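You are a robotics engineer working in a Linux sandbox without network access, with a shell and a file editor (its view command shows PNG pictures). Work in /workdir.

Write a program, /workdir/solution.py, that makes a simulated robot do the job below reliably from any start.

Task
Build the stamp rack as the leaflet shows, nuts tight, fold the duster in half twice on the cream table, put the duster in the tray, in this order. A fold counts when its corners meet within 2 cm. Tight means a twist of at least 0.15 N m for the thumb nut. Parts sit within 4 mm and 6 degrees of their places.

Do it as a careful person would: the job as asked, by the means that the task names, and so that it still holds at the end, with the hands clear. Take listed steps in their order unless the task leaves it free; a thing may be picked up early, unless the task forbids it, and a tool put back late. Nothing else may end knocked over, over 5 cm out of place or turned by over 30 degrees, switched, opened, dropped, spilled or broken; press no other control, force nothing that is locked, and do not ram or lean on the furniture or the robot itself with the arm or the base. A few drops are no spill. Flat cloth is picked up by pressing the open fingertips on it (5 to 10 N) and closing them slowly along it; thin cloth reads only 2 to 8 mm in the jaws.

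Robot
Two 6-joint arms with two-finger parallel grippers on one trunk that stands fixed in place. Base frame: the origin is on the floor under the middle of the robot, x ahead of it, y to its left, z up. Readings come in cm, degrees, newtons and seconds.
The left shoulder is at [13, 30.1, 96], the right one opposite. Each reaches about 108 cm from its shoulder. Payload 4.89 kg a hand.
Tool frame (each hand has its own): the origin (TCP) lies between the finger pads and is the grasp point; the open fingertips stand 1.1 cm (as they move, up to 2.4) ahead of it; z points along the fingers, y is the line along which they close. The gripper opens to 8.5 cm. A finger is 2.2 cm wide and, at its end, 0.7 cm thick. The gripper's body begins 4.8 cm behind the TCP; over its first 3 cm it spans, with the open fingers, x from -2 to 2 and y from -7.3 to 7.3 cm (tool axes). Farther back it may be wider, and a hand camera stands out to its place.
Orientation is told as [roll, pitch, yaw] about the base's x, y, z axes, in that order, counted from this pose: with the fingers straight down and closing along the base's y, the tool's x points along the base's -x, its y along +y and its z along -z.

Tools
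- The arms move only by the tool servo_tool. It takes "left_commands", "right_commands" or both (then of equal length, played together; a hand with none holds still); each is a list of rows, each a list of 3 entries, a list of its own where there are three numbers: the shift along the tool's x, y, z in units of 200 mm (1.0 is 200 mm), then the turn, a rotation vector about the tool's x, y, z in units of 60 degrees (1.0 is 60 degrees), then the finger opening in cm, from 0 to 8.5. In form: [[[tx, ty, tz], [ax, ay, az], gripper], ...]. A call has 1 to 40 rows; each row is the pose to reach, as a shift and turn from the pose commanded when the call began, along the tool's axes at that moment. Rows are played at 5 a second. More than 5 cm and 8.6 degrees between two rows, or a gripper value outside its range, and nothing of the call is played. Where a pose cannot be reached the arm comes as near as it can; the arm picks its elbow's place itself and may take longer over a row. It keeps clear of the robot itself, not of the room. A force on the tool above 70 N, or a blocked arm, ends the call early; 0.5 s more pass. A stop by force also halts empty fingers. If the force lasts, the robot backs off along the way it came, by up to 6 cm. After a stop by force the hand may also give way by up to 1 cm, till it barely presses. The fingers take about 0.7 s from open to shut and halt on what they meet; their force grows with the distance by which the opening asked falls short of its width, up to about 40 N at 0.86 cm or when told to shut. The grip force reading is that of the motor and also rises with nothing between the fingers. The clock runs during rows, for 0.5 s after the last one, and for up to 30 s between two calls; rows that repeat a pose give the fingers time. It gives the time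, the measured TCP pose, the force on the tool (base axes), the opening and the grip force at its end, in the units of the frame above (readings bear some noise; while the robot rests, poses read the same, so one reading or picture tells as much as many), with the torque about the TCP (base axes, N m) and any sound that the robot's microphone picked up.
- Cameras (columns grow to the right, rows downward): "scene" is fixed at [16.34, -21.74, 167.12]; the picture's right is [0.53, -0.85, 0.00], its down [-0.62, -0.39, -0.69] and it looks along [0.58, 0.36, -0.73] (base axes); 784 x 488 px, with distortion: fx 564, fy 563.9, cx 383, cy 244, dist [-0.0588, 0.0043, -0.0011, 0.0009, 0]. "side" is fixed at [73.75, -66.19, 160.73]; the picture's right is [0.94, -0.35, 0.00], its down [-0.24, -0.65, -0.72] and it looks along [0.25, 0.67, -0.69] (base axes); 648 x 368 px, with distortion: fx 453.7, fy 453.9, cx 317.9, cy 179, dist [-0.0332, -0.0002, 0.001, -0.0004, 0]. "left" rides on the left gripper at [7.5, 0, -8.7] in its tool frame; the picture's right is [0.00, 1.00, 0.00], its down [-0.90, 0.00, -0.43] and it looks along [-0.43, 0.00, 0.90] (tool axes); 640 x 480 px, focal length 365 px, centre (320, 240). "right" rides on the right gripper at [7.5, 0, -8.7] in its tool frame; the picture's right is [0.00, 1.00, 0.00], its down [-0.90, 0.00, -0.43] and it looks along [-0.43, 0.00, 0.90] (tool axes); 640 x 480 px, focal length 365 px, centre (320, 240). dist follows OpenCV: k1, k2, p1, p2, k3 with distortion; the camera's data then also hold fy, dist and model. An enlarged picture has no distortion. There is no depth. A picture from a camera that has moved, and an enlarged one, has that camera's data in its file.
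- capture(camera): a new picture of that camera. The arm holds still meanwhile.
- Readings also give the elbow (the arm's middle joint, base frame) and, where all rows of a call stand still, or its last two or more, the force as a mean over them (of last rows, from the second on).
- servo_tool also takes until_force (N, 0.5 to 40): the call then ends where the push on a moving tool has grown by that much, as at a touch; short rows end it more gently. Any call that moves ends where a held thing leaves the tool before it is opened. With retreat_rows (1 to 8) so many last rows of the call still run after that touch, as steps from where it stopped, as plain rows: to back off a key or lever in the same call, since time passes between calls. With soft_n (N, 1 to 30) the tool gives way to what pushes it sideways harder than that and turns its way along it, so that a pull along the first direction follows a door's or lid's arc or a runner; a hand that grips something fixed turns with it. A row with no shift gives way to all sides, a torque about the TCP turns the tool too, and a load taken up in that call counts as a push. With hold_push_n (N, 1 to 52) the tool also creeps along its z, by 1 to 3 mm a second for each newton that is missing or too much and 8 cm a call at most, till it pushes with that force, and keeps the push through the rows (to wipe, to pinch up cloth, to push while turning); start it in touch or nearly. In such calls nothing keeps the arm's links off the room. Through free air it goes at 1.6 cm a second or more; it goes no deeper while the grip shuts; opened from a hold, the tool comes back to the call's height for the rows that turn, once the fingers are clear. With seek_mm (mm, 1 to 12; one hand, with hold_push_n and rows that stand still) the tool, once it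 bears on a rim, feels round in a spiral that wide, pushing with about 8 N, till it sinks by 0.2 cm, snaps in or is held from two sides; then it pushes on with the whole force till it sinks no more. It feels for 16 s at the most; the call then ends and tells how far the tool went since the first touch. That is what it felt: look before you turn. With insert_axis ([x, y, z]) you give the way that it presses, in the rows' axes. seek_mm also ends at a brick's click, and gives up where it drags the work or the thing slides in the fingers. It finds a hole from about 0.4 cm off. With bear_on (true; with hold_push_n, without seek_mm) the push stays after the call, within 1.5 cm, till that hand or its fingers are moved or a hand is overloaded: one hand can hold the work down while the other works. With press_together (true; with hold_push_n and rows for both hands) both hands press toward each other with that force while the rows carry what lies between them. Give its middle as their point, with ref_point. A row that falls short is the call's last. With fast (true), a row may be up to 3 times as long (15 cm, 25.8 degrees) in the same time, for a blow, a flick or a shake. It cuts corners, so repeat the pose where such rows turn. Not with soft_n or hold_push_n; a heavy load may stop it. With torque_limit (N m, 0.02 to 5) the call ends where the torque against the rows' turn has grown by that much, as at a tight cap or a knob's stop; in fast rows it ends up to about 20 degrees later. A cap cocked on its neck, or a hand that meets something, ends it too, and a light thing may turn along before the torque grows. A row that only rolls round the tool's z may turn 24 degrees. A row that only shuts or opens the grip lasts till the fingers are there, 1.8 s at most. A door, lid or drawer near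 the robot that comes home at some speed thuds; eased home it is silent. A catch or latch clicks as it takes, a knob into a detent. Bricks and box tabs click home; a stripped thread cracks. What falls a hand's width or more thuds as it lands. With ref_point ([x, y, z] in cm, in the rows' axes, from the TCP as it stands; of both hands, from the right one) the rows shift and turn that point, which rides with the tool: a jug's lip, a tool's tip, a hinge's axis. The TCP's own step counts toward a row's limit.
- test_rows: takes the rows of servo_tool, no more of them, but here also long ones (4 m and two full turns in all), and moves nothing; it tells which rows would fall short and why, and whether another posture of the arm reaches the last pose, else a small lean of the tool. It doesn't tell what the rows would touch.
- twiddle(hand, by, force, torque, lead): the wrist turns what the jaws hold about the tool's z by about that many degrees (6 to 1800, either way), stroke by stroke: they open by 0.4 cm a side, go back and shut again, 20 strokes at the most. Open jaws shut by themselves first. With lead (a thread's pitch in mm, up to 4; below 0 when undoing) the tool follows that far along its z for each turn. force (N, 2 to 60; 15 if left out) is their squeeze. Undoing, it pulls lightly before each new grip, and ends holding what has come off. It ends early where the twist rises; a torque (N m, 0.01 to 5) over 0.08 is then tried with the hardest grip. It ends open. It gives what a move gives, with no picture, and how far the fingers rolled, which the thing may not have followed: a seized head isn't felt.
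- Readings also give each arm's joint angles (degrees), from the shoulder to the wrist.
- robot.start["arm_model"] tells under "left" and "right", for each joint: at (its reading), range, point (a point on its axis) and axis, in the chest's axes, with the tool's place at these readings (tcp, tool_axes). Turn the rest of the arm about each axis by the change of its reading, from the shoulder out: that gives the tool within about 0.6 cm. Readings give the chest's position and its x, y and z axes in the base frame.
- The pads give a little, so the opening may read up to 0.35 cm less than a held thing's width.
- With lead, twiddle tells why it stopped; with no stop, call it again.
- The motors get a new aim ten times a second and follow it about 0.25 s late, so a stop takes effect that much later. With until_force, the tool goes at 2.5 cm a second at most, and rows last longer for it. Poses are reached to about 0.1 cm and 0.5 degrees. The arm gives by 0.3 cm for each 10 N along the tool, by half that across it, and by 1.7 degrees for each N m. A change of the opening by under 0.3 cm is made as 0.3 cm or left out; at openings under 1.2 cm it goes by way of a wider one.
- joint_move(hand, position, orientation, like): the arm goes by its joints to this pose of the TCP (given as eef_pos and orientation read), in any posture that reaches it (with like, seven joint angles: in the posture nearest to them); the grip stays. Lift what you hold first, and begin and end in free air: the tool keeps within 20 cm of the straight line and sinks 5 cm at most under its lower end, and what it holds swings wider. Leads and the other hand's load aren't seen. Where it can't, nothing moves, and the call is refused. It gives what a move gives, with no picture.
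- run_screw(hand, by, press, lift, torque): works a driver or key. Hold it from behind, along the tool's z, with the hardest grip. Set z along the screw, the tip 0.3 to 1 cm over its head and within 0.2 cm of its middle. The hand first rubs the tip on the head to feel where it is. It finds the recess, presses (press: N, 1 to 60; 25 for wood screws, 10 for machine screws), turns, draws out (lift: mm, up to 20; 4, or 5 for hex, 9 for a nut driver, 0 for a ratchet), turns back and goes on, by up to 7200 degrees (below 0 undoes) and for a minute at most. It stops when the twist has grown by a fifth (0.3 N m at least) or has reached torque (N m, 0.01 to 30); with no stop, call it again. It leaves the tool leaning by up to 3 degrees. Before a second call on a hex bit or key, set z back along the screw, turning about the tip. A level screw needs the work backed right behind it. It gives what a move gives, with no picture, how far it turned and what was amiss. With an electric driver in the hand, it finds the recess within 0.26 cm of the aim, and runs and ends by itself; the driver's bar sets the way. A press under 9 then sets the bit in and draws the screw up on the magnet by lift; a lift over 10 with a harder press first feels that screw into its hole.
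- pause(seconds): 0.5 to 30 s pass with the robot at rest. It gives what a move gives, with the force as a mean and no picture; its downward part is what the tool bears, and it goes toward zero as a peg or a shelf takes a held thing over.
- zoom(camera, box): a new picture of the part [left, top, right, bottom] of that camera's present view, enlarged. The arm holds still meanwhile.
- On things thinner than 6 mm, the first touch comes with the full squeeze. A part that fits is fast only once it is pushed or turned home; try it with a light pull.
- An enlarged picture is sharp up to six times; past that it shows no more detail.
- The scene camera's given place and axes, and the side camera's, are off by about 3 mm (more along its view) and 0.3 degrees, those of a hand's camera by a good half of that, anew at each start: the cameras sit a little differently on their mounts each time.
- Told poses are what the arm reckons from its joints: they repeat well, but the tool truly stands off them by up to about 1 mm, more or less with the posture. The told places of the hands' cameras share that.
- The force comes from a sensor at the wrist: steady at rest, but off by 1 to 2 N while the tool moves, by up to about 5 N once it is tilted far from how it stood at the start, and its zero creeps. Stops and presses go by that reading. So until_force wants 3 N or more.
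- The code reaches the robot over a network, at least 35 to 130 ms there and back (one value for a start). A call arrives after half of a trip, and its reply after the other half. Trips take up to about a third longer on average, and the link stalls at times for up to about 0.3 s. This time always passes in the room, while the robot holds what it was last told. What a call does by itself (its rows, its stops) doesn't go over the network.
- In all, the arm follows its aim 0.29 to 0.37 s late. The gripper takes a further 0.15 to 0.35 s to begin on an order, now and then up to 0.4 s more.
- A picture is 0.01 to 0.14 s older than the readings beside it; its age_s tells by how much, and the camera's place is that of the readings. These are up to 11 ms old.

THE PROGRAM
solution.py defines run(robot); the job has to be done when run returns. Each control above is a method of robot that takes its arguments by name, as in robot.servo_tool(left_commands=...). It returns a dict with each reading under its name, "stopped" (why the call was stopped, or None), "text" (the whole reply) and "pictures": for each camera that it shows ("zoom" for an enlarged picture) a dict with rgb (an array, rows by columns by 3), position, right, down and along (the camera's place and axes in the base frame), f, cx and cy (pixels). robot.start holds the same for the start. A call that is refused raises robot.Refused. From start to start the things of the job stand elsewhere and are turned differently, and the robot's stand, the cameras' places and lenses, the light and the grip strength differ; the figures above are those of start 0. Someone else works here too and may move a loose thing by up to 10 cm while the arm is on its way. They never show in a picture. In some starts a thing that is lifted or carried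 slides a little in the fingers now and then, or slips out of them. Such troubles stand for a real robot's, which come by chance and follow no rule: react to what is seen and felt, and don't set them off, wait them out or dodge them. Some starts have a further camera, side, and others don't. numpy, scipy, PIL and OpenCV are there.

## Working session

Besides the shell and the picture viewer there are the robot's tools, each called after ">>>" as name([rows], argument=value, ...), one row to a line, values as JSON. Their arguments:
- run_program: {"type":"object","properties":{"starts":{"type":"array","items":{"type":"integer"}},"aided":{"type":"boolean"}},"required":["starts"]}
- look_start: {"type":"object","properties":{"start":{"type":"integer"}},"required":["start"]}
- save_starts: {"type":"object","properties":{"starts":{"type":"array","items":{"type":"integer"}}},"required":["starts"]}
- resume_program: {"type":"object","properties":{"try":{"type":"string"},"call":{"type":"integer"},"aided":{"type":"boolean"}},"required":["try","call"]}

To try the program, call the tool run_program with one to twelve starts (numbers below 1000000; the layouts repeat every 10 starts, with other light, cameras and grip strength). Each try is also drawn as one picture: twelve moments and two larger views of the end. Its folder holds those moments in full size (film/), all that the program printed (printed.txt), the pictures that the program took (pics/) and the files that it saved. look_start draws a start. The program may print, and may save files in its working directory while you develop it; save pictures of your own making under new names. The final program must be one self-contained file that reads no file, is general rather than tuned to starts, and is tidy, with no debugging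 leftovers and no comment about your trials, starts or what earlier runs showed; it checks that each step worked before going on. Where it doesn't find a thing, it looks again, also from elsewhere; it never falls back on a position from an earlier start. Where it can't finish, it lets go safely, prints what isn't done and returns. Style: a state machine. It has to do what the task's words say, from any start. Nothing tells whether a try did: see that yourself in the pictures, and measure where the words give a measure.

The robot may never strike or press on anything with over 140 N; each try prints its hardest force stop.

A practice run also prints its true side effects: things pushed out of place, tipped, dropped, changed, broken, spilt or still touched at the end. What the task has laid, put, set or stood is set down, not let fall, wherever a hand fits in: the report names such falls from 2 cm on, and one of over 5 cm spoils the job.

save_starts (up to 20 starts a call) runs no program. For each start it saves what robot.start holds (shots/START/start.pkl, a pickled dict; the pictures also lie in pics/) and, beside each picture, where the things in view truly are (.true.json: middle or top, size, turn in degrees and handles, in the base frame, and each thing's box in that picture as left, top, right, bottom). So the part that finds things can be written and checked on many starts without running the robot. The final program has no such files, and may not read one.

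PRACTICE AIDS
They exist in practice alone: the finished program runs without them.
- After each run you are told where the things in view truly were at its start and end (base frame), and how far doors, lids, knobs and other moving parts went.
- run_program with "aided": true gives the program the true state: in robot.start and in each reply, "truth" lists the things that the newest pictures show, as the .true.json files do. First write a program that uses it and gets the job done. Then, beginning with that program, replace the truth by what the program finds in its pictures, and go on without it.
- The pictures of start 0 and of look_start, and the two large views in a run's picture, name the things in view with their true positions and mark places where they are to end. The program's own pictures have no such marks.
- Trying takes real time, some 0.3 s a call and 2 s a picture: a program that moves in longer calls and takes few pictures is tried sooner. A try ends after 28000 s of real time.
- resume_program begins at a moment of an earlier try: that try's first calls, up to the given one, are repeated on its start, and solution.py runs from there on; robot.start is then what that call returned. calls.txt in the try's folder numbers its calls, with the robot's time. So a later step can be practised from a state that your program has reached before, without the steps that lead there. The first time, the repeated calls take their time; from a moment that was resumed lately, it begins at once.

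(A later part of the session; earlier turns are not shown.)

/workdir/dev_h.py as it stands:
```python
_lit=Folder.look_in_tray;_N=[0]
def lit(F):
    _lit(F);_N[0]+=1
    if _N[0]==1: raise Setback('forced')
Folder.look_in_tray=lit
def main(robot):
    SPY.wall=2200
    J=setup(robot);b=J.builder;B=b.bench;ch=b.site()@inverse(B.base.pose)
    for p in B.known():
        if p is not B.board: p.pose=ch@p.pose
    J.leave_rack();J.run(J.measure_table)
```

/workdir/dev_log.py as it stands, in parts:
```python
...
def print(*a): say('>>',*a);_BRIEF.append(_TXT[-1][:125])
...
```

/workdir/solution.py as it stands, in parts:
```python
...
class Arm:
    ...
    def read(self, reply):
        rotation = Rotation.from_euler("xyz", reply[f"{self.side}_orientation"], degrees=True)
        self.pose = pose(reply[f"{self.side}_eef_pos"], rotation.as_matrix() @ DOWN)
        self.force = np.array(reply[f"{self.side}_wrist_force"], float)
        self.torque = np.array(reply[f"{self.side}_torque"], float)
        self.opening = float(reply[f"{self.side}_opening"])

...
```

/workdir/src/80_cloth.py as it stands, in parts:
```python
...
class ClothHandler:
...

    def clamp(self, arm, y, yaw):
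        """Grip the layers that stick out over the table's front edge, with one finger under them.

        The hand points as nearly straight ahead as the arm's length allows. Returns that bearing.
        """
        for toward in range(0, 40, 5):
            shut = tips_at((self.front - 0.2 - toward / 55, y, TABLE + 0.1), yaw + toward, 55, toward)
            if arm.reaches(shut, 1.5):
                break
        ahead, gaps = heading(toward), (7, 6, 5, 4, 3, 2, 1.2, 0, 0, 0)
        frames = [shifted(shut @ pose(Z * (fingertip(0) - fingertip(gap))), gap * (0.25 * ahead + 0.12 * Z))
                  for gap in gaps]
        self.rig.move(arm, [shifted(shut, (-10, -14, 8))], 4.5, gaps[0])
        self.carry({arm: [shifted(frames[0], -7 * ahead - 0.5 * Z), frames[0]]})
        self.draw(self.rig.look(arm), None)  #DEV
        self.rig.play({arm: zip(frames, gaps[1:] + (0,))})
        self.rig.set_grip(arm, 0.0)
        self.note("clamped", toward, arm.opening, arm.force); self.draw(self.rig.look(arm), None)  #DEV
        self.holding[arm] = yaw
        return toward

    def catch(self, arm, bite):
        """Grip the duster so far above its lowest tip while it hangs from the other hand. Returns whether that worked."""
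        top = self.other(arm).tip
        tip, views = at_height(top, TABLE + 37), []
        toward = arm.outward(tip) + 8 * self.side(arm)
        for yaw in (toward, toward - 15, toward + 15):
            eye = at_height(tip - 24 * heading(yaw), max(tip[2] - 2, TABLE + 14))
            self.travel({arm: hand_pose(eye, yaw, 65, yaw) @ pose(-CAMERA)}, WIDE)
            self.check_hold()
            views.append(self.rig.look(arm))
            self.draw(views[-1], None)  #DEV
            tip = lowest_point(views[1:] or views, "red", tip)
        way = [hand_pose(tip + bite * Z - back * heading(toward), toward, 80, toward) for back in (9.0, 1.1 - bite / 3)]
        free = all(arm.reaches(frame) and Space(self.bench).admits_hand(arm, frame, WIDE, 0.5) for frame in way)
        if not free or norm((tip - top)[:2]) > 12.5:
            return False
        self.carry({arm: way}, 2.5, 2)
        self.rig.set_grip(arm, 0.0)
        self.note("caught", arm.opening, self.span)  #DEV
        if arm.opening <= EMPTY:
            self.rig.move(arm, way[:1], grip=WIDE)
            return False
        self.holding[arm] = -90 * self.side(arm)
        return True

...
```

```bash
cd /workdir; cat src/85_fold.py src/90_job.py
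```

```text
# ---------------------------------------------------------------- the duster

# How far the folded duster's corners stick out over the table's edge, at its left and at its right end: enough for a
# finger to get under them, too little for them to droop.
OVERHANG = 1.7, 1.3


def long_edge(outline):
    """The two corners of the near long edge, if that shows clearly."""
    def flaws(pair):
        a, b = pair
        return (outline.bend(a, b)[1] + abs(norm(a.point - b.point) - LONG)
                + sum(abs(tip.angle - 90) + abs(tip.sharpness - 80) for tip in pair) / 30)

    pairs = [(a, b) for a, b in outline.corner_pairs(LONG - 2, LONG + 1.5)
             if outline.bend(a, b)[1] < 4.5 and outline.across(a, b)[0] > 0.6 and outline.area > 0.58 * LONG * SHORT]
    return min(pairs, key=flaws, default=None)


def flat_depth(outline):
    """How far from its near long edge the duster lies quite flat and in one layer."""
    edge = long_edge(outline)
    if edge is None or outline.area < 0.74 * LONG * SHORT or outline.bend(*edge)[1] > 2.0:
        return 0.0
    for reach in np.arange(0, SHORT, 0.5):
        if max(abs(outline.depth(tip.point + reach * outline.across(*edge))) for tip in edge) > 1.5 + reach / 25:
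            return reach
    return SHORT


def crease_ends(outline, front):
    """The middles of the open duster's left and right edge.

    They are measured from both long edges, or from the one that neither is turned over nor hangs off the table.
    """
    a, b = long_edge(outline)
    along, across, length = unit(b.point - a.point), outline.across(a, b), norm(b.point - a.point)
    runs, depths = ((outline.points - a.point) @ np.c_[along, across]).T
    columns, middles = np.arange(4, length - 3.9), []
    for column in columns:
        near, *_, far = sorted(depths[np.abs(runs - column) < 0.15])
        hangs = far - near > SHORT - 2.4 and (a.point + column * along + near * across)[0] < front - 0.5
        share = 0.5 if far - near > SHORT - 0.5 else float(hangs)
        middles.append(near + SHORT / 2 + share * (far - near - SHORT))
    crease = np.polynomial.Polynomial.fit(columns, middles, 2)
    return [a.point + run * along + crease(np.clip(run, 2, length - 2)) * across for run in (0, length)]


def check_size(outline, length, slacks, fill):
    """It is a setback unless the outline fills the folded duster's rectangle and no layer sticks out of it far."""
    excess = outline.length - length, outline.width - SHORT / 2
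    if np.any(np.greater(excess, slacks)) or outline.area < fill * length * SHORT / 2:
        raise Setback(f"the folded duster is out of shape ({outline.length:.1f} by {outline.width:.1f} cm)")


class Folder(ClothHandler):
    """Spreads the duster out, folds it twice and lays it in the tray."""

    def __init__(self, rig, bench):
        super().__init__(rig, bench)
        self.tried = []
        self.doubled = False

    def survey(self, attempt=0):
        """The whole outline of the duster on the table; the hand looks from several places if it has to."""
        lookouts = [(18, 0), (26, 0), (8, 0), (18, -20), (18, 20)]
        for x, y in lookouts[attempt % 2:]:
            with suppress(Setback):
                outline = self.outline(self.look_down(self.left, x, np.mean(self.lane) + y, 46))
                if outline.free.mean() > 0.98:
                    return outline
        raise Setback("the duster is not in sight")

    def easiest_pinch(self, outline):
        """The hand and its pinch at the tip that is handiest and most like a corner.

        A duster that is still folded is best scooped up by its top layer. Pinches that failed before come last.
        """
        options = []
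        for tip, arm in itertools.product(outline.tips, self.arms):
            awkward = (arm is self.right) != (tip.point[1] < self.lane[0])
            cost = abs(tip.angle - 100) + abs(tip.sharpness - 73) + 5 * tip.point[0] * self.doubled + 120 * awkward
            for rank, pinch in enumerate([corner_pinch(tip)] * self.doubled + [tip_pinch(tip), tip_pinch(tip, 7)]):
                option = self.pinch_pose(arm, pinch)
                if option and outline.depth(pinch.point) > 0:
                    failures = sum(norm(pinch.point - point) < 2 for point in self.tried)
                    options.append((cost + option[0] / 5 + 180 * rank + 100 * failures, arm, pinch))
        if not options:
            raise Setback("neither hand can get at the duster")
        return min(options, key=lambda option: option[0])[1:]

    def pick_up(self, arm, pinch):
        """Lift the duster off the table by a tip."""
        self.tried.append(pinch.point)
        self.pinch(self.hover({arm: pinch}, 4.0))
        self.tried, self.doubled = [], False
        start = at_height(arm.position, TABLE + 22) - 6 * heading(arm.outward(arm.position))
        self.carry({arm: [self.reaching(arm, start, lean_and_yaw(arm.aim)[1], 5.0)]}, 4.0, 0)

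    def aloft(self, height):
        """A point over the lane that both hands can get at from the side."""
        return np.array([max(self.front + 14, 77), self.lane[1] - 30, TABLE + height])

    def dangle(self, arm):
        """Let the duster hang clear of the table from one hand."""
        self.carry({arm: [self.reaching(arm, self.aloft(57), spare=5.0)]}, 4.0)
        self.probe()  #DEV

    def hand_over(self, giver):
        """Bring the lower hand up beside the upper one and let the duster swing over to it."""
        taker, point = self.other(giver), self.aloft(48)
        beside = point + max(self.span, 20) * (0.78 * self.side(giver) * Y + 0.35 * Z)
        raised = taker.drawn_in(shifted(taker.aim, point - taker.tip))
        self.carry({giver: [self.reaching(giver, beside)], taker: [raised]}, 4.0, 0)
        self.let_go(giver)

    def holds_diagonal(self):
        """Draw the duster taut if the hands may be holding opposite corners. Returns whether they are."""
        return self.span > LONG - 4 and self.stretch(29, 42) > LONG + 4

    def lay_by_diagonal(self):
        """Lay the duster down doubled between two opposite corners, with its other two corners as peaks."""
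        self.draw_on(self.span + 0.3, 23)
        self.let_go(self.right)

    def upper_peak(self):
        """The free corner of the doubled duster's upper layer, and whether a long edge joins it to the left hand."""
        view = self.look_down(self.right, 12, np.mean(self.lane) - 14, 46)
        with suppress(Setback):
            self.update_tray(view, self.tray.pose, 0.4)
        outline = self.outline(view)
        pairs = [(a, b) for a, b in outline.corner_pairs(7, 25, 145) if max(a.point[0], b.point[0]) < self.front + 14]
        if not pairs:
            peak = min(outline.tips, key=lambda tip: tip.point[0], default=None)
            if peak is None or not self.front < peak.point[0] < outline.points[:, 0].min() + 1 or peak.angle > 122:
                raise Setback("the doubled duster shows no free corner")
            return peak, abs(norm(peak.point - self.left.tip) - LONG) < 6
        peaks = min(pairs, key=lambda pair: sum(tip.point[0] for tip in pair))
        notch = outline.bend(*peaks)[0]
        view = self.rig.look_at(self.right, [notch + 3 * X], 8.0)
        left, right = (hem_strength(view, notch, notch - tip.point) for tip in peaks)
        self.note("hems", 1000 * left, 1000 * right); self.draw(view, None)  #DEV
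        return peaks[int(right > left)], right > left

    def edge_pinches(self, outline):
        """Pinches at both corners of the near long edge, if that shows."""
        return dict(zip(self.arms, map(corner_pinch, long_edge(outline) or ())))

    def lay_open(self, pinches):
        """Take hold of a long edge by its corners, hang the duster by it and lay it down."""
        self.pinch(self.hover(pinches, 3.0))
        self.draw_on(self.stretch(33, 35), 23, 2.0)
        self.let_go()

    def smooth_corners(self, outline):
        """Wipe the two corners that were pinched from within outward and press them flat, unless they are turned over."""
        a, b = long_edge(outline)
        across, presses = outline.across(a, b), {}
        for arm, tip, other in ((self.left, a, b), (self.right, b, a)):
            corner, along = tip.point + SHORT * across, unit(other.point - tip.point)
            for inward in unit([along - across, 2.5 * along - across, along]):
                option = self.pinch_pose(arm, Pinch(corner, 0.85 * (along - across) + GATHER / 2 * inward, inward, ACROSS))
                if option and outline.depth(corner) > -3:
                    presses.setdefault(arm, (option[1], inward))
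        if not presses:
            return

        def way(*stages):
            return {arm: [shifted(frame, back * inward + height * Z) for back, height in stages]
                    for arm, (frame, inward) in presses.items()}

        self.travel({arm: frames[0] for arm, frames in way((4, 5)).items()}, GATHER)
        self.carry(way((4, 0.5), (0, 0.35)), 1.0)
        self.rig.play({arm: [(arm.aim, GATHER)] * 12 for arm in presses}, hold_push_n=8)
        self.note("pressed", *[f"{arm.side} {arm.force} {arm.position}" for arm in presses])  #DEV
        self.carry(way((0, 5)))

    def crease_pinches(self, outline):
        """Pinches at the middles of the open duster's short edges."""
        ends, pinches = crease_ends(outline, self.front), {}
        for arm, tip, end, spins in zip(self.arms, long_edge(outline), ends, ((0,), (0, 180))):
            inward = unit(np.mean(ends, 0) - end)
            pinches[arm] = Pinch(tip.point, end - tip.point + (1.8 - outline.depth(end)) * inward, inward, spins)
        return pinches

    def fold_lengthwise(self, outline):
        """Lift the open duster by the middles of its short edges, so that it hangs doubled, and lay it down so.

        The left hand keeps hold of its end of the crease.
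        """
        pinches = self.crease_pinches(outline)
        self.hover(pinches, 2.5)
        self.pinch(pinches)
        self.doubled = True
        self.draw_on(self.stretch(19, 34), SHORT / 2 - 1.85 - OVERHANG[0])
        self.carry({self.right: [shifted(self.right.aim, (OVERHANG[0] - OVERHANG[1] + 0.4) * X)]})
        self.let_go(self.right)

    def ends(self, outline):
        """The near right and the near left corner of the folded duster."""
        near = outline.points[outline.points[:, 0] < outline.points[:, 0].min() + 3.5]
        ends = [near[np.abs(near[:, 1] - y) < 3] for y in (near[:, 1].min(), near[:, 1].max())]
        return ends[0].min(0), np.where(Y, ends[1].max(0), ends[1].min(0))

    def look_at_strip(self):
        outline = self.outline(self.look_down(self.right, 6, self.left.tip[1] - 27, 32))
        self.report("strip", outline)  #DEV
        self.note("ends", np.array(self.ends(outline))[:, 0] - self.front, np.diff(np.array(self.ends(outline))[:, 1]))  #DEV
        check_size(outline, LONG, (1.2, 0.75), 0.957)
        return self.ends(outline)

    def fold_across(self, right_end, left_end):
        """Turn the strip's left end over onto its right end, by the crease and by the two corners."""
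        left, right = self.arms
        toward = self.clamp(right, left_end[1] - 1.6, 90)
        starts = {arm: at_height(arm.tip, TABLE + 1.5) for arm in self.arms}
        shifts = {arm: right_end - left_end + (0.15 if arm is right else -0.35, 2 * (left_end[1] - arm.tip[1]) + 0.4, 0.3)
                  for arm in self.arms}
        yaw, stages = lean_and_yaw(left.aim)[1], []
        for share, height, lean, angle in ((0.03, 3, 0, 15), (0.15, 6, 10, 55), (0.37, 8, 20, 110),
                                           (0.6, 7, 20, 150), (0.85, 3, 20, 175), (1, 0, 20, 180)):
            points = {arm: starts[arm] + share * shifts[arm] + height * Z for arm in self.arms}
            ahead = toward * (1 - angle / 90)
            stages.append({left: tips_at(points[left], yaw + angle, -lean),
                           right: tips_at(points[right], ahead + 90 - angle, 55, ahead)})
        self.carry_both(stages[:-1], 1.5, 1)
        self.check_layers(right, 2)
        self.carry_both(stages[-1:], 1.5, 2)
        self.draw(self.rig.look(left), None)  #DEV
        self.slip_off(right, 1.7, (-4, 0, 0), (-8, 0, 3), (-8, -18, 5))
        self.slip_off(left, 2.0, (3, 0, 0.3), (4, 0, 6))

    def look_at_packet(self):
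        outline = self.outline(self.look_down(self.left, 8, self.left.tip[1] + 7, 18), TABLE + 0.5)
        self.report("packet", outline)  #DEV
        check_size(outline, LONG / 2, (0.6, 1.15), 0.975)
        return self.ends(outline)

    def over_tray(self, back, height, lean):
        """The right hand's pose on the line along which it lays the folded duster in the tray."""
        toward = wrap(self.tray.yaw - 15, 90) + 15
        point = apply(level(self.tray.pose[:3, 3], toward), (-0.9, -6.4, height) + back * heading(55))
        return self.right.drawn_in(tips_at(point, toward - 90, lean, toward))

    def put_in_tray(self, right_end):
        """Take the folded duster by its four corners, so that they stay together, and lay it in the tray."""
        arm = self.right
        self.find_tray()
        self.clamp(arm, right_end[1] + 1.8, -90)
        self.carry({arm: [tips_at(arm.tip + (4, 5, 10), -90, 40), tips_at(arm.tip + (8, 5, 24), -90, 25)]}, 2.0, 0)
        for _ in range(4):
            self.carry({arm: [self.over_tray(19, 25, 25)]}, 2.5, 2)
            if self.update_tray(self.rig.look(arm), self.tray.pose, 0.02) < 2.5:
                break
        self.check_layers(arm, 4)
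        self.carry({arm: [self.over_tray(*stage) for stage in ((19, 20, 25), (13.5, 14, 30), (6, 8, 38), (0, 2.5, 42))]},
                   1.5)
        self.draw(self.rig.look(arm), None)  #DEV
        self.slip_off(arm, 3.0, -8 * arm.aim[:3, 2])

    def look_in_tray(self):
        x, y = self.tray.middle[:2]
        view = self.look_down(self.right, x - self.front, y, 32)
        self.update_tray(view, self.tray.pose, 0.1)
        outline = self.outline(view, TABLE + 0.9)
        self.report("tray", outline)  #DEV
        if np.abs(apply(inverse(self.tray.pose), outline.points)[:, :2]).max() > TRAY_SIDE / 2 + 1.5:
            raise Setback("the duster hangs over the tray's rim")
        check_size(outline, LONG / 2, (0.6, 1.1), 0.945)

    def report(self, *a): pass  #DEV
# ---------------------------------------------------------------- the job

class Job:
    """The state machine. Each state is a method that returns the next state, or None at the end.

    A state that raises a Setback leads to the fallback state, until the setbacks outnumber the patience.
    """

    def __init__(self, robot):
        self.rig = Rig(robot)
        self.builder = Builder(self.rig, self.rig.left)
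        self.folder = Folder(self.rig, self.builder.bench)
        self.undone = ["build the stamp rack", "fold the duster twice", "put the duster in the tray"]
        self.fallback, self.patience, self.setbacks = self.prepare, 8, 0
        self.outline = self.pinches = self.ends = None
        self.catches = self.spreads = self.inspections = 0
        self.handed_over = False

    def run(self, state):
        while state:
            self.trace(state.__name__)  #DEV
            try:
                state = state()
            except Setback as setback:
                print(f"{state.__name__}: {setback}")
                self.setbacks += 1
                if self.setbacks <= self.patience:
                    state = self.fallback
                else:
                    state = self.give_up if self.setbacks <= self.patience + 3 else None
        print(f"Not done: {', '.join(self.undone)}." if self.undone else "The job is done.")

    def prepare(self):
        rig = self.rig
        rig.calibrate(rig.right)
        rig.move(rig.right, [hand_pose((52, -25, TABLE + 28))])
        rig.calibrate(rig.left)
        self.fallback = self.regroup
        return self.survey

    # The rack

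    def regroup(self):
        self.builder.rise(4.0)
        self.builder.check_hold()
        if self.builder.load:
            self.builder.put_aside()
        return self.survey

    def survey(self):
        self.builder.survey(max(self.setbacks - 1, 0))
        return self.check_rack if self.builder.filled or self.setbacks else self.place_base

    def place_base(self):
        self.builder.prepare_site()
        return self.assemble

    def assemble(self):
        index = self.builder.open_places[0]
        self.builder.fit(index)
        self.setbacks = 0
        return self.check_rack if PLACES[index].kind == "nut" or not self.builder.open_places else self.assemble

    def check_rack(self):
        self.builder.review(max(self.setbacks - 1, 0))
        if not self.builder.open_places:
            return self.leave_rack
        return self.assemble if self.builder.filled or self.builder.unfinished else self.place_base

    def leave_rack(self):
        del self.undone[0]
        self.builder.bench.heaps = np.zeros((0, 3))
        self.fallback, self.patience, self.setbacks = self.measure_table, 30, 0
        return self.measure_table

    # Spreading the duster: hung by any point, its lowest tip is a corner; hung by a corner, it is the opposite one.

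    def measure_table(self):
        self.folder.find_front()
        self.fallback = self.set_duster_down
        return self.find_tray

    def set_duster_down(self):
        self.folder.set_down()
        return self.find_tray

    def find_tray(self):
        self.folder.find_tray()
        return self.inspect_duster

    def ready_to_fold(self):
        """The far edge may be turned over, as that falls out when the duster hangs; the more so after several lays."""
        return (flat_depth(self.outline) > max(23 - 2 * self.spreads, 17)
                and self.folder.can_make(self.folder.crease_pinches(self.outline)))

    def inspect_duster(self):
        """Choose by how the duster lies; what has failed twice on it as it lies gives way to the next best."""
        folder = self.folder
        self.outline = folder.survey(self.setbacks)
        folder.report(f"view {flat_depth(self.outline):.0f}", self.outline)  #DEV
        self.inspections += 1
        if self.inspections <= 2 and self.ready_to_fold():
            return self.smooth if self.outline.area > 0.92 * LONG * SHORT else self.fold_once
        self.pinches = folder.edge_pinches(self.outline)
        if self.inspections <= 3 and self.spreads < 5 and folder.can_make(self.pinches):
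            return self.spread
        self.pinches = dict([folder.easiest_pinch(self.outline)])
        return self.lift_duster

    def lift_duster(self):
        self.folder.pick_up(*self.pinches.popitem())
        self.catches = self.spreads = self.inspections = 0
        self.handed_over = False
        return self.catch_corner

    def catch_corner(self):
        folder = self.folder
        upper, = folder.holding
        self.catches += 1
        if self.catches > 5:
            raise Setback("the duster does not hang by a corner")
        folder.dangle(upper)
        again = self.catches > 1 + self.handed_over
        if again and self.handed_over:
            folder.shake(upper)
        if not folder.catch(folder.other(upper), 1.2 if again else 0.3 if self.handed_over else 0.7):
            return self.catch_corner
        if self.handed_over and folder.holds_diagonal():
            return self.find_long_edge
        folder.hand_over(upper)
        self.handed_over = True
        return self.catch_corner

    def find_long_edge(self):
        folder = self.folder
        folder.doubled = max(arm.opening for arm in folder.arms) > thickness(3)
        folder.lay_by_diagonal()
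        peak, joined = folder.upper_peak()
        if joined:
            self.pinches = {folder.right: corner_pinch(peak)}
            return self.spread
        folder.let_go()
        self.setbacks += 1
        self.pinches = {folder.left: tip_pinch(peak)}
        return self.lift_duster if self.setbacks <= self.patience else self.give_up

    def spread(self):
        self.spreads += 1
        self.folder.lay_open(self.pinches)
        self.inspections = 0
        return self.inspect_duster

    def smooth(self):
        self.folder.smooth_corners(self.outline)
        self.outline = self.folder.survey()
        self.folder.report(f"smoothed {flat_depth(self.outline):.0f}", self.outline)  #DEV
        return self.fold_once if self.ready_to_fold() else self.inspect_duster

    # Folding the duster and putting it away

    def fold_once(self):
        self.folder.fold_lengthwise(self.outline)
        self.ends = self.folder.look_at_strip()
        return self.fold_twice

    def fold_twice(self):
        self.folder.fold_across(*self.ends)
        self.ends = self.folder.look_at_packet()
        return self.stow

    def stow(self):
        self.folder.put_in_tray(self.ends[0])
        self.folder.look_in_tray()
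        self.undone = []
        self.fallback = self.stand_clear
        return self.stand_clear

    def stand_clear(self):
        self.folder.travel({}, WIDE)

    def give_up(self):
        """Set down whatever is in the hands."""
        if self.folder.front is None:
            self.regroup()
        else:
            self.folder.set_down()

    def trace(self, *a): pass  #DEV


def run(robot):
    job = Job(robot)
    job.run(job.prepare)
```

```bash
cd /workdir; export PYTHONPATH=$PYTHONPATH:/workdir; python3 - <<'E'
import re
old=open('tmp/src047/80_cloth.py').read()
new=open('src/80_cloth.py').read()
def part(s):
    a=s.index('    def clamp(');b=s.index('    def catch(')
    return a,b
a,b=part(old);c,d=part(new)
open('src/80_cloth.py','w').write(new[:c]+old[a:b]+new[d:])
print(old[a:b])
E
python3 build.py dev_log.py dev_c.py dev_h.py; diff solution.py runs/050_start172/solution.py
```

```text
    def clamp(self, arm, y, yaw):
        """Grip the layers that stick out over the table's front edge, with one finger under them.

        The hand points as nearly straight ahead as the arm's length allows. Returns that bearing.
        """
        for toward in range(0, 40, 5):
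            shut = tips_at((self.front - 0.2 - toward / 55, y, TABLE + 0.1), yaw + toward, 55, toward)
            if arm.reaches(shut, 1.5):
                break
        ahead, gaps = heading(toward), (7, 6, 5, 4, 3, 2, 1.2, 0, 0, 0)
        frames = [shifted(shut @ pose(Z * (fingertip(0) - fingertip(gap))), gap * (0.25 * ahead + 0.12 * Z))
                  for gap in gaps]
        self.rig.move(arm, [shifted(shut, (-10, -14, 8))], 4.5, gaps[0])
        self.carry({arm: [shifted(frames[0], -7 * ahead - 0.5 * Z), frames[0]]})
        self.draw(self.rig.look(arm), None)  #DEV
        self.rig.play({arm: zip(frames, gaps[1:] + (0,))})
        self.rig.set_grip(arm, 0.0)
        self.note("clamped", toward, arm.opening, arm.force); self.draw(self.rig.look(arm), None)  #DEV
        self.holding[arm] = yaw
        return toward


2603,2607c2603,2606
<             corner, along = tip.point + SHORT * across, unit(other.point - tip.point)
<             for inward in unit([along - across, 2.5 * along - across, along]):
<                 option = self.pinch_pose(arm, Pinch(corner, 0.85 * (along - across) + GATHER / 2 * inward, inward, ACROSS))
<                 if option and outline.depth(corner) > -3:
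<                     presses.setdefault(arm, (option[1], inward))
---
>             corner, inward = tip.point + SHORT * across, unit(unit(other.point - tip.point) - across)
>             option = self.pinch_pose(arm, Pinch(corner, 3.7 * inward, inward, ACROSS))
>             if option and outline.depth(corner) > -3:
>                 presses[arm] = option[1], inward
2934c2933
< def print(*a): say('>>',*a);_BRIEF.append(_TXT[-1][:125])
---
> def print(*a): say('>>',*a);_BRIEF.append(_TXT[-1][:110])
2960c2959
<     _bi.print('\n'.join(_BRIEF[-6:]))
---
>     _bi.print('\n'.join(_BRIEF[-3:]))
```

```bash
cd /workdir; cat src/00_head.py src/10_geom.py src/15_shapes.py src/20_arm.py
```

```text
"""Build the stamp rack, fold the duster twice and put it in the tray.

Lengths are in cm, angles in degrees, forces in N. A pose is a 4 x 4 matrix in the base frame.
The job is a state machine (see Job): each state looks, acts, checks, and names the next state.
"""
import itertools
import math
from collections import namedtuple
from contextlib import suppress
from functools import cached_property, lru_cache

import cv2
import numpy as np
from scipy.ndimage import binary_fill_holes, gaussian_filter1d, grey_opening, maximum_filter1d
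from scipy.spatial import ConvexHull, KDTree
from scipy.spatial.transform import Rotation

TABLE = 74.0
X, Y, Z = np.eye(3)
DOWN = np.diag([-1.0, 1.0, -1.0])
WIDE = 8.5


class Setback(Exception):
    """A step did not work; the state may be tried again."""


class Slipped(Setback):
    """The fingers no longer hold what they should."""
# ---------------------------------------------------------------- geometry

def norm(v):
    return np.linalg.norm(v, axis=-1)


def unit(v):
    v = np.asarray(v, float)
    return v / np.maximum(norm(v), 1e-9)[..., None]


def wrap(angle, period=360.0):
    return (angle + period / 2) % period - period / 2


def bearing(v):
    return math.degrees(math.atan2(v[1], v[0]))


def heading(angle):
    return np.array([math.cos(math.radians(angle)), math.sin(math.radians(angle)), 0.0])


def angle_between(a, b):
    return math.degrees(math.acos(min(1.0, max(-1.0, unit(a) @ unit(b)))))


def cross(a, b):
    return np.array([a[1] * b[2] - a[2] * b[1], a[2] * b[0] - a[0] * b[2], a[0] * b[1] - a[1] * b[0]])


def turn(vector):
    """The rotation matrix of a rotation vector in degrees."""
    return cv2.Rodrigues(np.radians(np.asarray(vector, float)))[0]


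def turn_vector(rotation):
    return Rotation.from_matrix(rotation).as_rotvec(degrees=True)


def swing(a, b):
    """The shortest rotation vector that takes direction a to direction b."""
    axis = cross(a, b)
    if norm(axis) < 1e-6:
        axis = cross(a, X if abs(a[0]) < 0.9 else Y)
    return unit(axis) * angle_between(a, b)


def pose(position, rotation=None):
    result = np.eye(4)
    result[:3, 3] = position
    if rotation is not None:
        result[:3, :3] = rotation
    return result


def level(position, yaw=0.0):
    return pose(position, turn(Z * yaw))


def inverse(frame):
    return pose(-frame[:3, :3].T @ frame[:3, 3], frame[:3, :3].T)


def apply(frame, points):
    return np.asarray(points, float) @ frame[:3, :3].T + frame[:3, 3]


def shifted(frame, by):
    return pose(frame[:3, 3] + by, frame[:3, :3])


def at_height(point, z):
    return np.array([point[0], point[1], z], float)


def hand_pose(position, yaw=0.0, lean=0.0, toward=0.0):
    """Fingers down and turned by yaw, then leant so that they point toward a bearing."""
    return pose(position, turn(heading(toward - 90) * lean) @ turn(Z * yaw) @ DOWN)


def lean_and_yaw(frame):
    """Split a tool's orientation into its lean (a rotation vector) and its yaw."""
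    lean = swing(-Z, frame[:3, 2])
    return lean, bearing(-(turn(-lean) @ frame[:3, 0]))


def box_corners(low, high):
    return np.array(list(itertools.product(*zip(low, high))), float)


def rectangle(depth, width, middle=(0.0, 0.0)):
    return np.array([(-1, -1), (1, -1), (1, 1), (-1, 1)]) * (depth / 2, width / 2) + middle


def circle(radius, middle=(0.0, 0.0), count=16):
    angles = np.arange(count) * 2 * np.pi / count
    return np.c_[np.cos(angles), np.sin(angles)] * radius + middle


def stations(length, pitch):
    """Evenly spread fractions along a length, about one for each pitch."""
    count = max(1, round(length / pitch))
    return (np.arange(count) + 0.5) / count


def segment_distance(points, a, b):
    share = np.clip((points - a) @ (b - a) / max((b - a) @ (b - a), 1e-9), 0, 1)
    return norm(points - a - share[..., None] * (b - a))
# ---------------------------------------------------------------- the kit

class Shape:
    """A rigid body: convex solids for sight lines and clearance, edge samples for fitting.

    The origin is in the middle of its foot; x points away from the rack's front.
    """

    def __init__(self):
        self.solids, self.samples, self.cloud = [], [], []

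    def solid(self, vertices, pitch=0.45):
        hull = ConvexHull(vertices)
        self.solids.append(np.unique(hull.equations.round(5), axis=0))
        for a, b, c in vertices[hull.simplices]:
            count = int(max(norm(a - b), norm(b - c), norm(a - c)) / pitch) + 1
            i, j = np.triu_indices(count + 1)
            self.cloud.append(a + np.outer(i / count, b - a) + np.outer(1 - j / count, c - a))
        return self

    def block(self, outline, low, high):
        return self.solid(np.array([(x, y, z) for x, y in outline for z in (low, high)]))

    def edge(self, a, b, normals, colour, pitch, sharp=True):
        for share in stations(norm(b - a), pitch):
            self.samples.append((a + share * (b - a), unit(b - a), *normals, sharp, colour))

    def walls(self, outline, low, high, colour, pitch):
        """The edges of an upright prism over an anticlockwise outline."""
        ring = np.c_[outline, np.zeros(len(outline))]
        for a, b, c in zip(ring, np.roll(ring, -1, 0), np.roll(ring, -2, 0)):
            out, following = unit(cross(b - a, Z)), unit(cross(c - b, Z))
            self.edge(a + high * Z, b + high * Z, (out, Z), colour, pitch)
            self.edge(a + low * Z, b + low * Z, (out, -Z), colour, pitch)
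            bend = cross(out, following)[2]
            if bend > 0:
                self.edge(b + low * Z, b + high * Z, (out, following), colour, pitch, bend > 0.5)
        return self

    def box(self, depth, width, height, colour, pitch):
        outline = rectangle(depth, width)
        return self.block(outline, 0, height).walls(outline, 0, height, colour, pitch)

    def hole(self, outline, z, face, colour, pitch):
        """The rim of a hole in a flat face."""
        ring = np.c_[outline, np.full(len(outline), z)]
        for a, b in zip(ring, np.roll(ring, -1, 0)):
            self.edge(a, b, (face, face), colour, pitch)
        return self

    def turned(self, profile, colour, count=32):
        """A body of revolution; the profile lists (radius, height) from below."""
        spokes = np.c_[circle(1.0, count=2 * count), np.zeros(2 * count)]
        slopes = [(0.0, -1.0)]
        slopes += [unit([z1 - z0, r0 - r1]) for (r0, z0), (r1, z1) in zip(profile, profile[1:])]
        slopes += [(0.0, 1.0)]
        for (radius, z), below, above in zip(profile, slopes, slopes[1:]):
            bend = below[0] * above[1] - below[1] * above[0]
            for out in spokes[::2 if radius > 0.7 else 4] if bend > 0 else ():
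                normals = [s[0] * out + s[1] * Z for s in (below, above)]
                self.samples.append((radius * out + z * Z, cross(Z, out), *normals, bend > 0.6, colour))
        for (r0, z0), (r1, z1), slope in zip(profile, profile[1:], slopes[1:]):
            self.solid(np.r_[spokes[::4] * r0 + z0 * Z, spokes[::4] * r1 + z1 * Z])
            for k in range(0, 2 * count, 2):
                normals = [slope[0] * spokes[k + side] + slope[1] * Z for side in (-1, 1)]
                self.edge(spokes[k] * r0 + z0 * Z, spokes[k] * r1 + z1 * Z, normals, colour, 0.22, False)
        return self

    def finish(self):
        columns = (np.array(column) for column in zip(*self.samples))
        self.points, self.tangents, self.first, self.second, self.sharp, self.colours = columns
        cloud = np.concatenate(self.cloud)
        self.middle = (cloud.min(0) + cloud.max(0)) / 2
        cloud = cloud[np.argsort(-norm(cloud - self.middle))]
        self.radius = norm(cloud[0] - self.middle)
        self.hull = cloud[ConvexHull(cloud).vertices]
        self.cloud = cloud[np.unique(np.floor(cloud / 0.45 + 0.5), axis=0, return_index=True)[1]]
        self.core = 0.75 * self.cloud[::len(self.cloud) // 60 + 1] + 0.25 * self.middle
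        return self

    def depth(self, points):
        """How far inside the body each point is (below zero: outside)."""
        return -np.min([(points @ s[:, :3].T + s[:, 3]).max(1) for s in self.solids], axis=0)

    def hides(self, points, eye, grow):
        """Whether the body, grown by a margin, lies between each point and the eye."""
        hidden = np.zeros(len(points), bool)
        for planes in self.solids:
            start = points @ planes[:, :3].T + planes[:, 3] - grow
            rate = (eye - points) @ planes[:, :3].T
            rate[np.abs(rate) < 1e-9] = 1e-9
            enter = np.where(rate < 0, -start / rate, 0).max(1)
            leave = np.where(rate > 0, -start / rate, 1).min(1)
            hidden |= np.maximum(enter, 0) < np.minimum(leave, 1)
        return hidden


BOARD_TOP = 1.6
BASE_TOP, RECESS_FLOOR, SOCKET_FLOOR, SOCKET_Y = 2.2, 1.6, 0.6, 8.8
POST_TOP, STUD_TOP = 9.8, 11.2
BAR_THICK, BAR_FRONT, BAR_BACK = 0.6, -2.2, 1.8
COLLAR_UNDER, COLLAR_TOP, PEG_TOP = 4.7, 5.0, 5.8
SLOT_Y = {"red": 5.0, "blue": 0.0, "green": -5.0}
TRAY_SIDE, TRAY_RIM, TRAY_FLOOR = 22.4, 2.0, 0.4
STUD_PROFILE = [(0.29, POST_TOP), (0.29, STUD_TOP - 0.12), (0.21, STUD_TOP)]


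def bar_shape():
    shape = Shape().block([(0.66, -10.2), (0.66, 10.2), (BAR_BACK, -10.2), (BAR_BACK, 10.2)], 0, BAR_THICK)
    flank = [(BAR_FRONT, 0.96), (BAR_FRONT + 0.6, 0.66), (0.66, 0.66)]
    outline = [(BAR_FRONT, -10.2), (BAR_BACK, -10.2), (BAR_BACK, 10.2), (BAR_FRONT, 10.2)]
    tooth = [(BAR_FRONT, 10.2), (0.66, 10.2)]
    for slot in SLOT_Y.values():
        left, right = ([(x, slot + side * y) for x, y in flank] for side in (1, -1))
        shape.block(tooth + left, 0, BAR_THICK)
        outline += left + right[::-1]
        tooth = right
    shape.block(tooth + [(BAR_FRONT, -10.2), (0.66, -10.2)], 0, BAR_THICK)
    for side in (1, -1):
        shape.hole(circle(0.375, (0, side * SOCKET_Y)), BAR_THICK, Z, "beech", 1.0)
    return shape.walls(outline, 0, BAR_THICK, "beech", 0.5)


def base_shape():
    shape = Shape().box(7.0, 21.0, BASE_TOP, "walnut", 0.7)
    for side in (1, -1):
        shape.hole(rectangle(1.7, 1.7, (0, side * SOCKET_Y)), BASE_TOP, Z, "walnut", 0.3)
    return shape.hole(rectangle(4.76, 7.36), BASE_TOP, Z, "walnut", 0.7)


def board_shape():
    shape = Shape().box(20.0, 24.0, BOARD_TOP, "oak", 1.0)
    for side in (1, -1):
        shape.block(rectangle(5.0, 0.8, (-7.0, 7.0 * side)), BOARD_TOP, BOARD_TOP + 1.0)
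    return shape


def tray_shape():
    shape, wall = Shape(), rectangle(0.6, TRAY_SIDE, (TRAY_SIDE / 2 - 0.3, 0))
    for outline in (wall, -wall, wall[:, ::-1], -wall[:, ::-1]):
        shape.block(outline, 0, TRAY_RIM)
    return shape.walls(rectangle(TRAY_SIDE, TRAY_SIDE), 0, TRAY_RIM, "blue", 1.0)


def stamp_shape(colour):
    shape = Shape().turned([(1.45, 0.0), (1.45, 0.3)], "walnut")
    shape.turned([(1.6, 0.3), (1.6, 1.72), (1.52, 1.8)], colour)
    shape.turned([(0.55, 1.8), (0.55, COLLAR_UNDER)], "beech")
    shape.turned([(0.92, COLLAR_UNDER), (1.1, 4.88), (1.1, COLLAR_TOP)], "beech")
    return shape.turned([(0.3, COLLAR_TOP), (0.3, PEG_TOP - 0.1), (0.22, PEG_TOP)], "beech")


@lru_cache(maxsize=None)
def shape_of(kind, colour):
    knob = [(0.92, 0.0), (0.85, 0.5), (1.3, 1.2), (1.3, 1.7), (0.9, 2.08), (0.45, 2.2)]
    nut = [(1.13, 0.0), (1.23, 0.1), (1.23, 1.2), (1.03, 1.4)]
    makers = {
        "board": board_shape,
        "tray": tray_shape,
        "base": base_shape,
        "pad": lambda: Shape().box(4.6, 7.2, 1.65, colour, 0.35),
        "post": lambda: Shape().box(1.6, 1.6, POST_TOP, colour, 0.3).turned(STUD_PROFILE, "brass"),
        "bar": bar_shape,
        "nut": lambda: Shape().turned(nut, colour).hole(circle(0.36), 0.0, -Z, colour, 1.0),
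        "stamp": lambda: stamp_shape(colour),
        "knob": lambda: Shape().turned(knob, colour).hole(circle(0.36), 0.0, -Z, colour, 1.0),
    }
    return makers[kind]().finish()


class Part:
    """One piece of the kit and what is known about it."""

    def __init__(self, kind, colour):
        self.kind, self.colour = kind, colour
        self.name = f"{colour} stamp" if kind == "stamp" else kind
        self.shape = shape_of(kind, colour)
        self.round = kind in ("nut", "stamp", "knob")
        self.pose = None
        self.fitted = False

    @property
    def middle(self):
        return apply(self.pose, self.shape.middle)

    @property
    def tilt(self):
        return angle_between(self.pose[:3, 2], Z)

    @property
    def yaw(self):
        return bearing(self.pose[:3, 0])

    @property
    def cloud(self):
        return apply(self.pose, self.shape.cloud)
# ---------------------------------------------------------------- the arms

CAMERA = np.array([7.5, 0.0, -8.7])
GIVE = 0.03
LANDMARKS = np.array([(0, 0, 0), (0, 0, -20), CAMERA])
Posture = namedtuple("Posture", "pan roll spare joints")


def fingertip(opening):
    """How far the fingertips stand ahead of the TCP."""
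    return math.sqrt(5.715 ** 2 - (opening / 2 - 0.6) ** 2) - 3.285


@lru_cache(maxsize=256)
def hand_boxes(opening):
    """The hand as boxes (low and high corner, tool frame); the first four are the fingers."""
    tip, gap, outer = fingertip(opening), opening / 2, 6.3 + 0.12 * opening
    paired = [(1.1, gap, gap + 0.7, tip - 3.8, tip),
              (0.8, gap + 0.7, gap + 1.35, tip - 3.8, tip - 0.65),
              (1.9, max(gap - 0.3, 0), gap + 3.0, tip - 5.4, tip - 3.8),
              (2.0, min(gap, 2.5), (gap + 3.6 + outer) / 2, tip - 6.9, tip - 5.4),
              (2.0, min(gap, 2.5), outer, -9.6, tip - 6.9)]
    boxes = []
    for half, near, far, back, front in paired:
        boxes += [((-half, near, back), (half, far, front)), ((-half, -far, back), (half, -near, front))]
    boxes += [((-1.6, -4.3, -9.6), (1.6, 4.3, -4.8)), ((-3.6, -3.8, -20), (3.6, 3.8, -9.6)),
              ((-5.4, -1.6, -12.5), (-3, 1.6, -8)), ((3, -1.5, -13), (10, 1.5, -7.9))]
    return np.array(boxes)


class Arm:
    """One arm: its readings, the pose it was last told to take, and what it can reach."""

    def __init__(self, side, start):
        self.side = side
        model = start["arm_model"][side]
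        point, axis = np.array(model["point"]), np.array(model["axis"])
        across = axis[1]
        self.shoulder = point[0] + start["chest position"]
        self.upper = norm(cross(point[3] - point[1], across))
        self.fore = norm(cross(point[4] - point[3], across))
        self.offset = (point[5] - point[0]) @ across
        self.knuckle = abs((point[6] - point[5]) @ axis[5])
        self.length = abs((np.array(model["tcp"]) - point[5]) @ axis[6])
        self.camera_shift = np.zeros(3)
        self.white = None
        self.read(start)
        self.aim = self.pose
        self.grip = min(self.opening, WIDE)

    def read(self, reply):
        rotation = Rotation.from_euler("xyz", reply[f"{self.side}_orientation"], degrees=True)
        self.pose = pose(reply[f"{self.side}_eef_pos"], rotation.as_matrix() @ DOWN)
        self.force = np.array(reply[f"{self.side}_wrist_force"], float)
        self.torque = np.array(reply[f"{self.side}_torque"], float)
        self.opening = float(reply[f"{self.side}_opening"])

    @property
    def position(self):
        return self.pose[:3, 3]

    @property
    def tip(self):
        """Where the shut fingertips are."""
        return apply(self.pose, Z * fingertip(0))

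    @property
    def unloaded(self):
        """Where the tool would be if the arm did not give way to a clear push."""
        return shifted(self.pose, -GIVE * self.force * (norm(self.force) > 7))

    def posture(self, frame):
        """The arm's posture for a tool pose; spare is below zero if a limit is passed."""
        along = frame[:3, 2]
        wrist = frame[:3, 3] - self.length * along - self.shoulder
        radius = max(math.hypot(wrist[0], wrist[1]), abs(self.offset) + 1)
        pan = bearing(wrist) - math.degrees(math.asin(self.offset / radius))
        out, across = heading(pan), heading(pan + 90)
        link = cross(along, across)
        squareness = math.sqrt(link @ link)
        link /= max(squareness, 1e-6)
        knuckle = wrist - self.knuckle * link
        end = knuckle - self.offset * across
        span = math.sqrt(end @ end)
        roll = math.degrees(math.atan2(cross(link, frame[:3, 0]) @ along, -link @ frame[:3, 0]))
        spare = min(self.upper + self.fore - 0.5 - span, span - 24,
                    (171 - abs(roll)) / 3, (squareness - 0.5) * 30)
        raised = math.acos(min(1.0, (self.upper ** 2 + span ** 2 - self.fore ** 2) / (2 * self.upper * span)))
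        rise = math.atan2(end[2], end @ out) + raised
        elbow = self.upper * (math.cos(rise) * out + math.sin(rise) * Z)
        joints = np.array([wrist + 8 * along, wrist - 2 * along, wrist, knuckle - 2 * link, knuckle, end, elbow])
        return Posture(pan, roll, spare, joints + self.shoulder)

    def reaches(self, frame, spare=0.0):
        return self.posture(frame).spare >= spare

    def outward(self, point):
        return bearing(np.asarray(point)[:2] - self.shoulder[:2])

    def drawn_in(self, frame):
        """The pose, moved toward the shoulder as far as the arm's length demands."""
        inward = -heading(self.outward(frame[:3, 3]))
        for distance in np.arange(0, 25, 0.25):
            if self.reaches(shifted(frame, inward * distance)):
                return shifted(frame, inward * distance)
        return frame

    def between(self, start, goal):
        """The way between two poses as a function of its share, and the angle turned on it.

        The hand turns the way round that keeps the last joint inside its range.
        """
        (lean0, yaw0), (lean1, yaw1) = lean_and_yaw(start), lean_and_yaw(goal)
        first, last = self.posture(start), self.posture(goal)
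        expected = last.roll + last.pan - first.roll - first.pan
        spin = expected + wrap(yaw1 - yaw0 - expected)

        def way(share):
            rotation = turn(lean0 + share * (lean1 - lean0)) @ turn(Z * (yaw0 + share * spin)) @ DOWN
            return pose(start[:3, 3] + share * (goal[:3, 3] - start[:3, 3]), rotation)

        probes = [way(share)[:3, :3] for share in np.linspace(0, 1, 5)]
        return way, 4 * max(norm(turn_vector(a.T @ b)) for a, b in zip(probes, probes[1:]))

    def line(self, goals, step=4.0, start=None):
        """Poses through the goals, near enough to each other to be rows."""
        poses, start = [], self.aim if start is None else start
        for goal in goals:
            way, angle = self.between(start, goal)
            count = max(1, math.ceil(norm(goal[:3, 3] - start[:3, 3]) / step), math.ceil(angle / 7.8))
            poses += [way((k + 1) / count) for k in range(count)]
            start = goal
        return poses

    def row(self, frame, grip):
        change = inverse(self.aim) @ frame
        return [(change[:3, 3] / 20).tolist(), (turn_vector(change[:3, :3]) / 60).tolist(), float(grip)]


class Rig:
    """The robot's controls, in terms of poses in the base frame."""

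    def __init__(self, robot):
        self.robot = robot
        self.left, self.right = Arm("left", robot.start), Arm("right", robot.start)
        self.reply = robot.start
        self.heard = ""

    def servo(self, commands, **options):
        rows = {f"{arm.side}_commands": rows for arm, rows in commands.items()}
        try:
            self.reply = self.robot.servo_tool(**rows, **options)
        except self.robot.Refused as refusal:
            raise Setback(f"a move was refused: {refusal}") from refusal
        self.left.read(self.reply)
        self.right.read(self.reply)
        self.heard += "".join(line for line in self.reply["text"].splitlines() if "heard" in line)
        return self.reply["stopped"]

    def play(self, tracks, **options):
        """Play equally long lists of (pose, opening). Returns why the call stopped early, or None."""
        tracks = {arm: list(track) for arm, track in tracks.items()}
        while any(tracks.values()):
            count = 40
            for arm, track in tracks.items():
                turned = [np.trace(arm.aim[:3, :3].T @ frame[:3, :3]) < -0.9 for frame, _ in track[:count]]
                count = max(1, turned.index(True)) if any(turned) else len(turned)
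            commands = {arm: [arm.row(*entry) for entry in track[:count]] for arm, track in tracks.items()}
            stopped = self.servo(commands, **options)
            if not stopped and "hand out of" in self.reply["text"]:
                stopped = "out of reach"
            for arm, track in tracks.items():
                arm.aim, arm.grip = track[count - 1]
                del track[:count]
                astray = norm(arm.position - arm.aim[:3, 3]) > 0.8 + 0.07 * norm(arm.force)
                if astray and not stopped and "hold_push_n" not in options:
                    stopped = "fell short"
            for arm in tracks:
                if stopped or "hold_push_n" in options:
                    arm.aim = arm.unloaded
                elif norm(arm.force) < 5:
                    arm.aim = arm.between(arm.aim, arm.pose)[0](0.35)
            if stopped:
                return stopped
        return None

    def follow(self, tracks):
        """Play tracks through free air. If anything stops them, go back a little; that is a setback."""
        ways = {arm: [arm.aim] + [frame for frame, _ in track] for arm, track in tracks.items()}
        stopped = self.play(tracks)
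        if stopped:
            for arm, way in ways.items():
                reached = np.argmin([norm(apply(frame, LANDMARKS) - apply(arm.pose, LANDMARKS)).sum() for frame in way])
                self.glide(arm, way[max(reached - 2, 0):reached + 1][::-1])
            raise Setback(f"the hand stopped on its way ({stopped})")

    def glide(self, arm, goals, step=4.0, grip=None, rest=0, **options):
        """Move one hand through the goals. Returns why it stopped early, or None."""
        poses = arm.line(goals, step)
        grip = arm.grip if grip is None else grip
        return self.play({arm: [(frame, grip) for frame in poses + poses[-1:] * rest]}, **options)

    def move(self, arm, goals, step=4.0, grip=None, rest=0):
        """Move one hand through free air; anything that stops it is a setback."""
        stopped = self.glide(arm, goals, step, grip, rest)
        if stopped == "fell short":
            stopped = self.glide(arm, goals[-1:], step, grip, rest)
        if stopped:
            raise Setback(f"the {arm.side} hand stopped on its way ({stopped})")

    def together(self, goals, step=3.0, grip=None, rest=0):
        """Tracks that take the hands through equally many goals, arriving at each at the same time."""
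        tracks = {arm: [] for arm in goals}
        for stage in zip(*goals.values()):
            starts = [track[-1][0] if track else arm.aim for arm, track in tracks.items()]
            count = max(len(arm.line([goal], step, start)) for arm, start, goal in zip(goals, starts, stage))
            for arm, start, goal in zip(goals, starts, stage):
                way = arm.between(start, goal)[0]
                tracks[arm] += [(way((k + 1) / count), arm.grip if grip is None else grip) for k in range(count)]
        return {arm: track + track[-1:] * rest for arm, track in tracks.items()}

    def set_grip(self, arm, opening):
        self.play({arm: [(arm.aim, opening)]})

    def settle(self, arm, goal, point=(0.0, 0.0, 0.0), tolerance=0.04, tries=5):
        """Nudge the hand until a point that rides with it is over its place in the goal pose."""
        for _ in range(tries):
            error = apply(goal, point) - apply(arm.pose, point)
            if norm(error[:2]) <= tolerance and abs(error[2]) <= 0.15:
                return
            self.move(arm, [shifted(arm.aim, 0.8 * error)])

    def roll(self, arm, angle, grip, sink=0.0, step=23.0, lead_in=0, end_grip=None, **options):
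        """Turn the hand about its own axis, sinking as it goes."""
        count = max(1, math.ceil(abs(angle) / step))
        shares = [0.0] * lead_in + [(k + 1) / count for k in range(count)]
        rows = [[[0.0, 0.0, share * sink / 20], [0.0, 0.0, share * angle / 60], grip] for share in shares]
        if end_grip is not None:
            rows.append(rows[-1][:2] + [end_grip])
        stopped = self.servo({arm: rows}, **options)
        arm.grip = rows[-1][2]
        arm.aim = arm.unloaded if stopped or "hold_push_n" in options else arm.aim @ level(Z * sink, angle)
        return stopped

    def calibrate(self, arm):
        """Learn the table's white and, from the open fingers before a plain background, where the camera really sits."""
        found = []
        for y in (14, 28, 0, 21):
            self.move(arm, [hand_pose((66, arm.shoulder[1] + y, TABLE + 26))], grip=WIDE, rest=2)
            arm.white = self.look(arm).white
            found.append(camera_offset([self.look(arm, (left, 270, left + 160, 390)) for left in (80, 400)]))
            if found[-1][0] > 0.87:
                break
        arm.camera_shift = max(found, key=lambda entry: entry[0])[1] - CAMERA

    def look(self, arm, box=None):
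        """A picture from the hand's camera, enlarged if a box is given."""
        try:
            if box is None:
                picture = self.robot.capture(camera=arm.side)["pictures"][arm.side]
            else:
                picture = self.robot.zoom(camera=arm.side, box=[int(v) for v in box])["pictures"]["zoom"]
        except self.robot.Refused as refusal:
            raise Setback(f"a picture was refused: {refusal}") from refusal
        return View(picture, arm.pose, arm.opening, arm.camera_shift, arm.white)

    def look_at(self, arm, points, margin=1.0):
        """An enlarged picture that just holds the points."""
        local = apply(inverse(arm.pose), points) - CAMERA - arm.camera_shift
        depth = np.maximum(local @ (-0.43, 0.0, 0.903), 1.0)
        pixels = np.c_[local[:, 1], local @ (-0.903, 0.0, -0.43)] * 365 / depth[:, None] + (320, 240)
        border = margin * 365 / depth.min()
        low, high = np.maximum(pixels.min(0) - border, 0), np.minimum(pixels.max(0) + border, (640, 480))
        size = np.array([4, 3]) * math.ceil(np.clip(max((high - low) / (4, 3)), 32, 160))
        if size[0] > 560:
            return self.look(arm)
        corner = np.clip(np.round((low + high - size) / 2), 0, (640, 480) - size)
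        return self.look(arm, [*corner, *(corner + size)])
```

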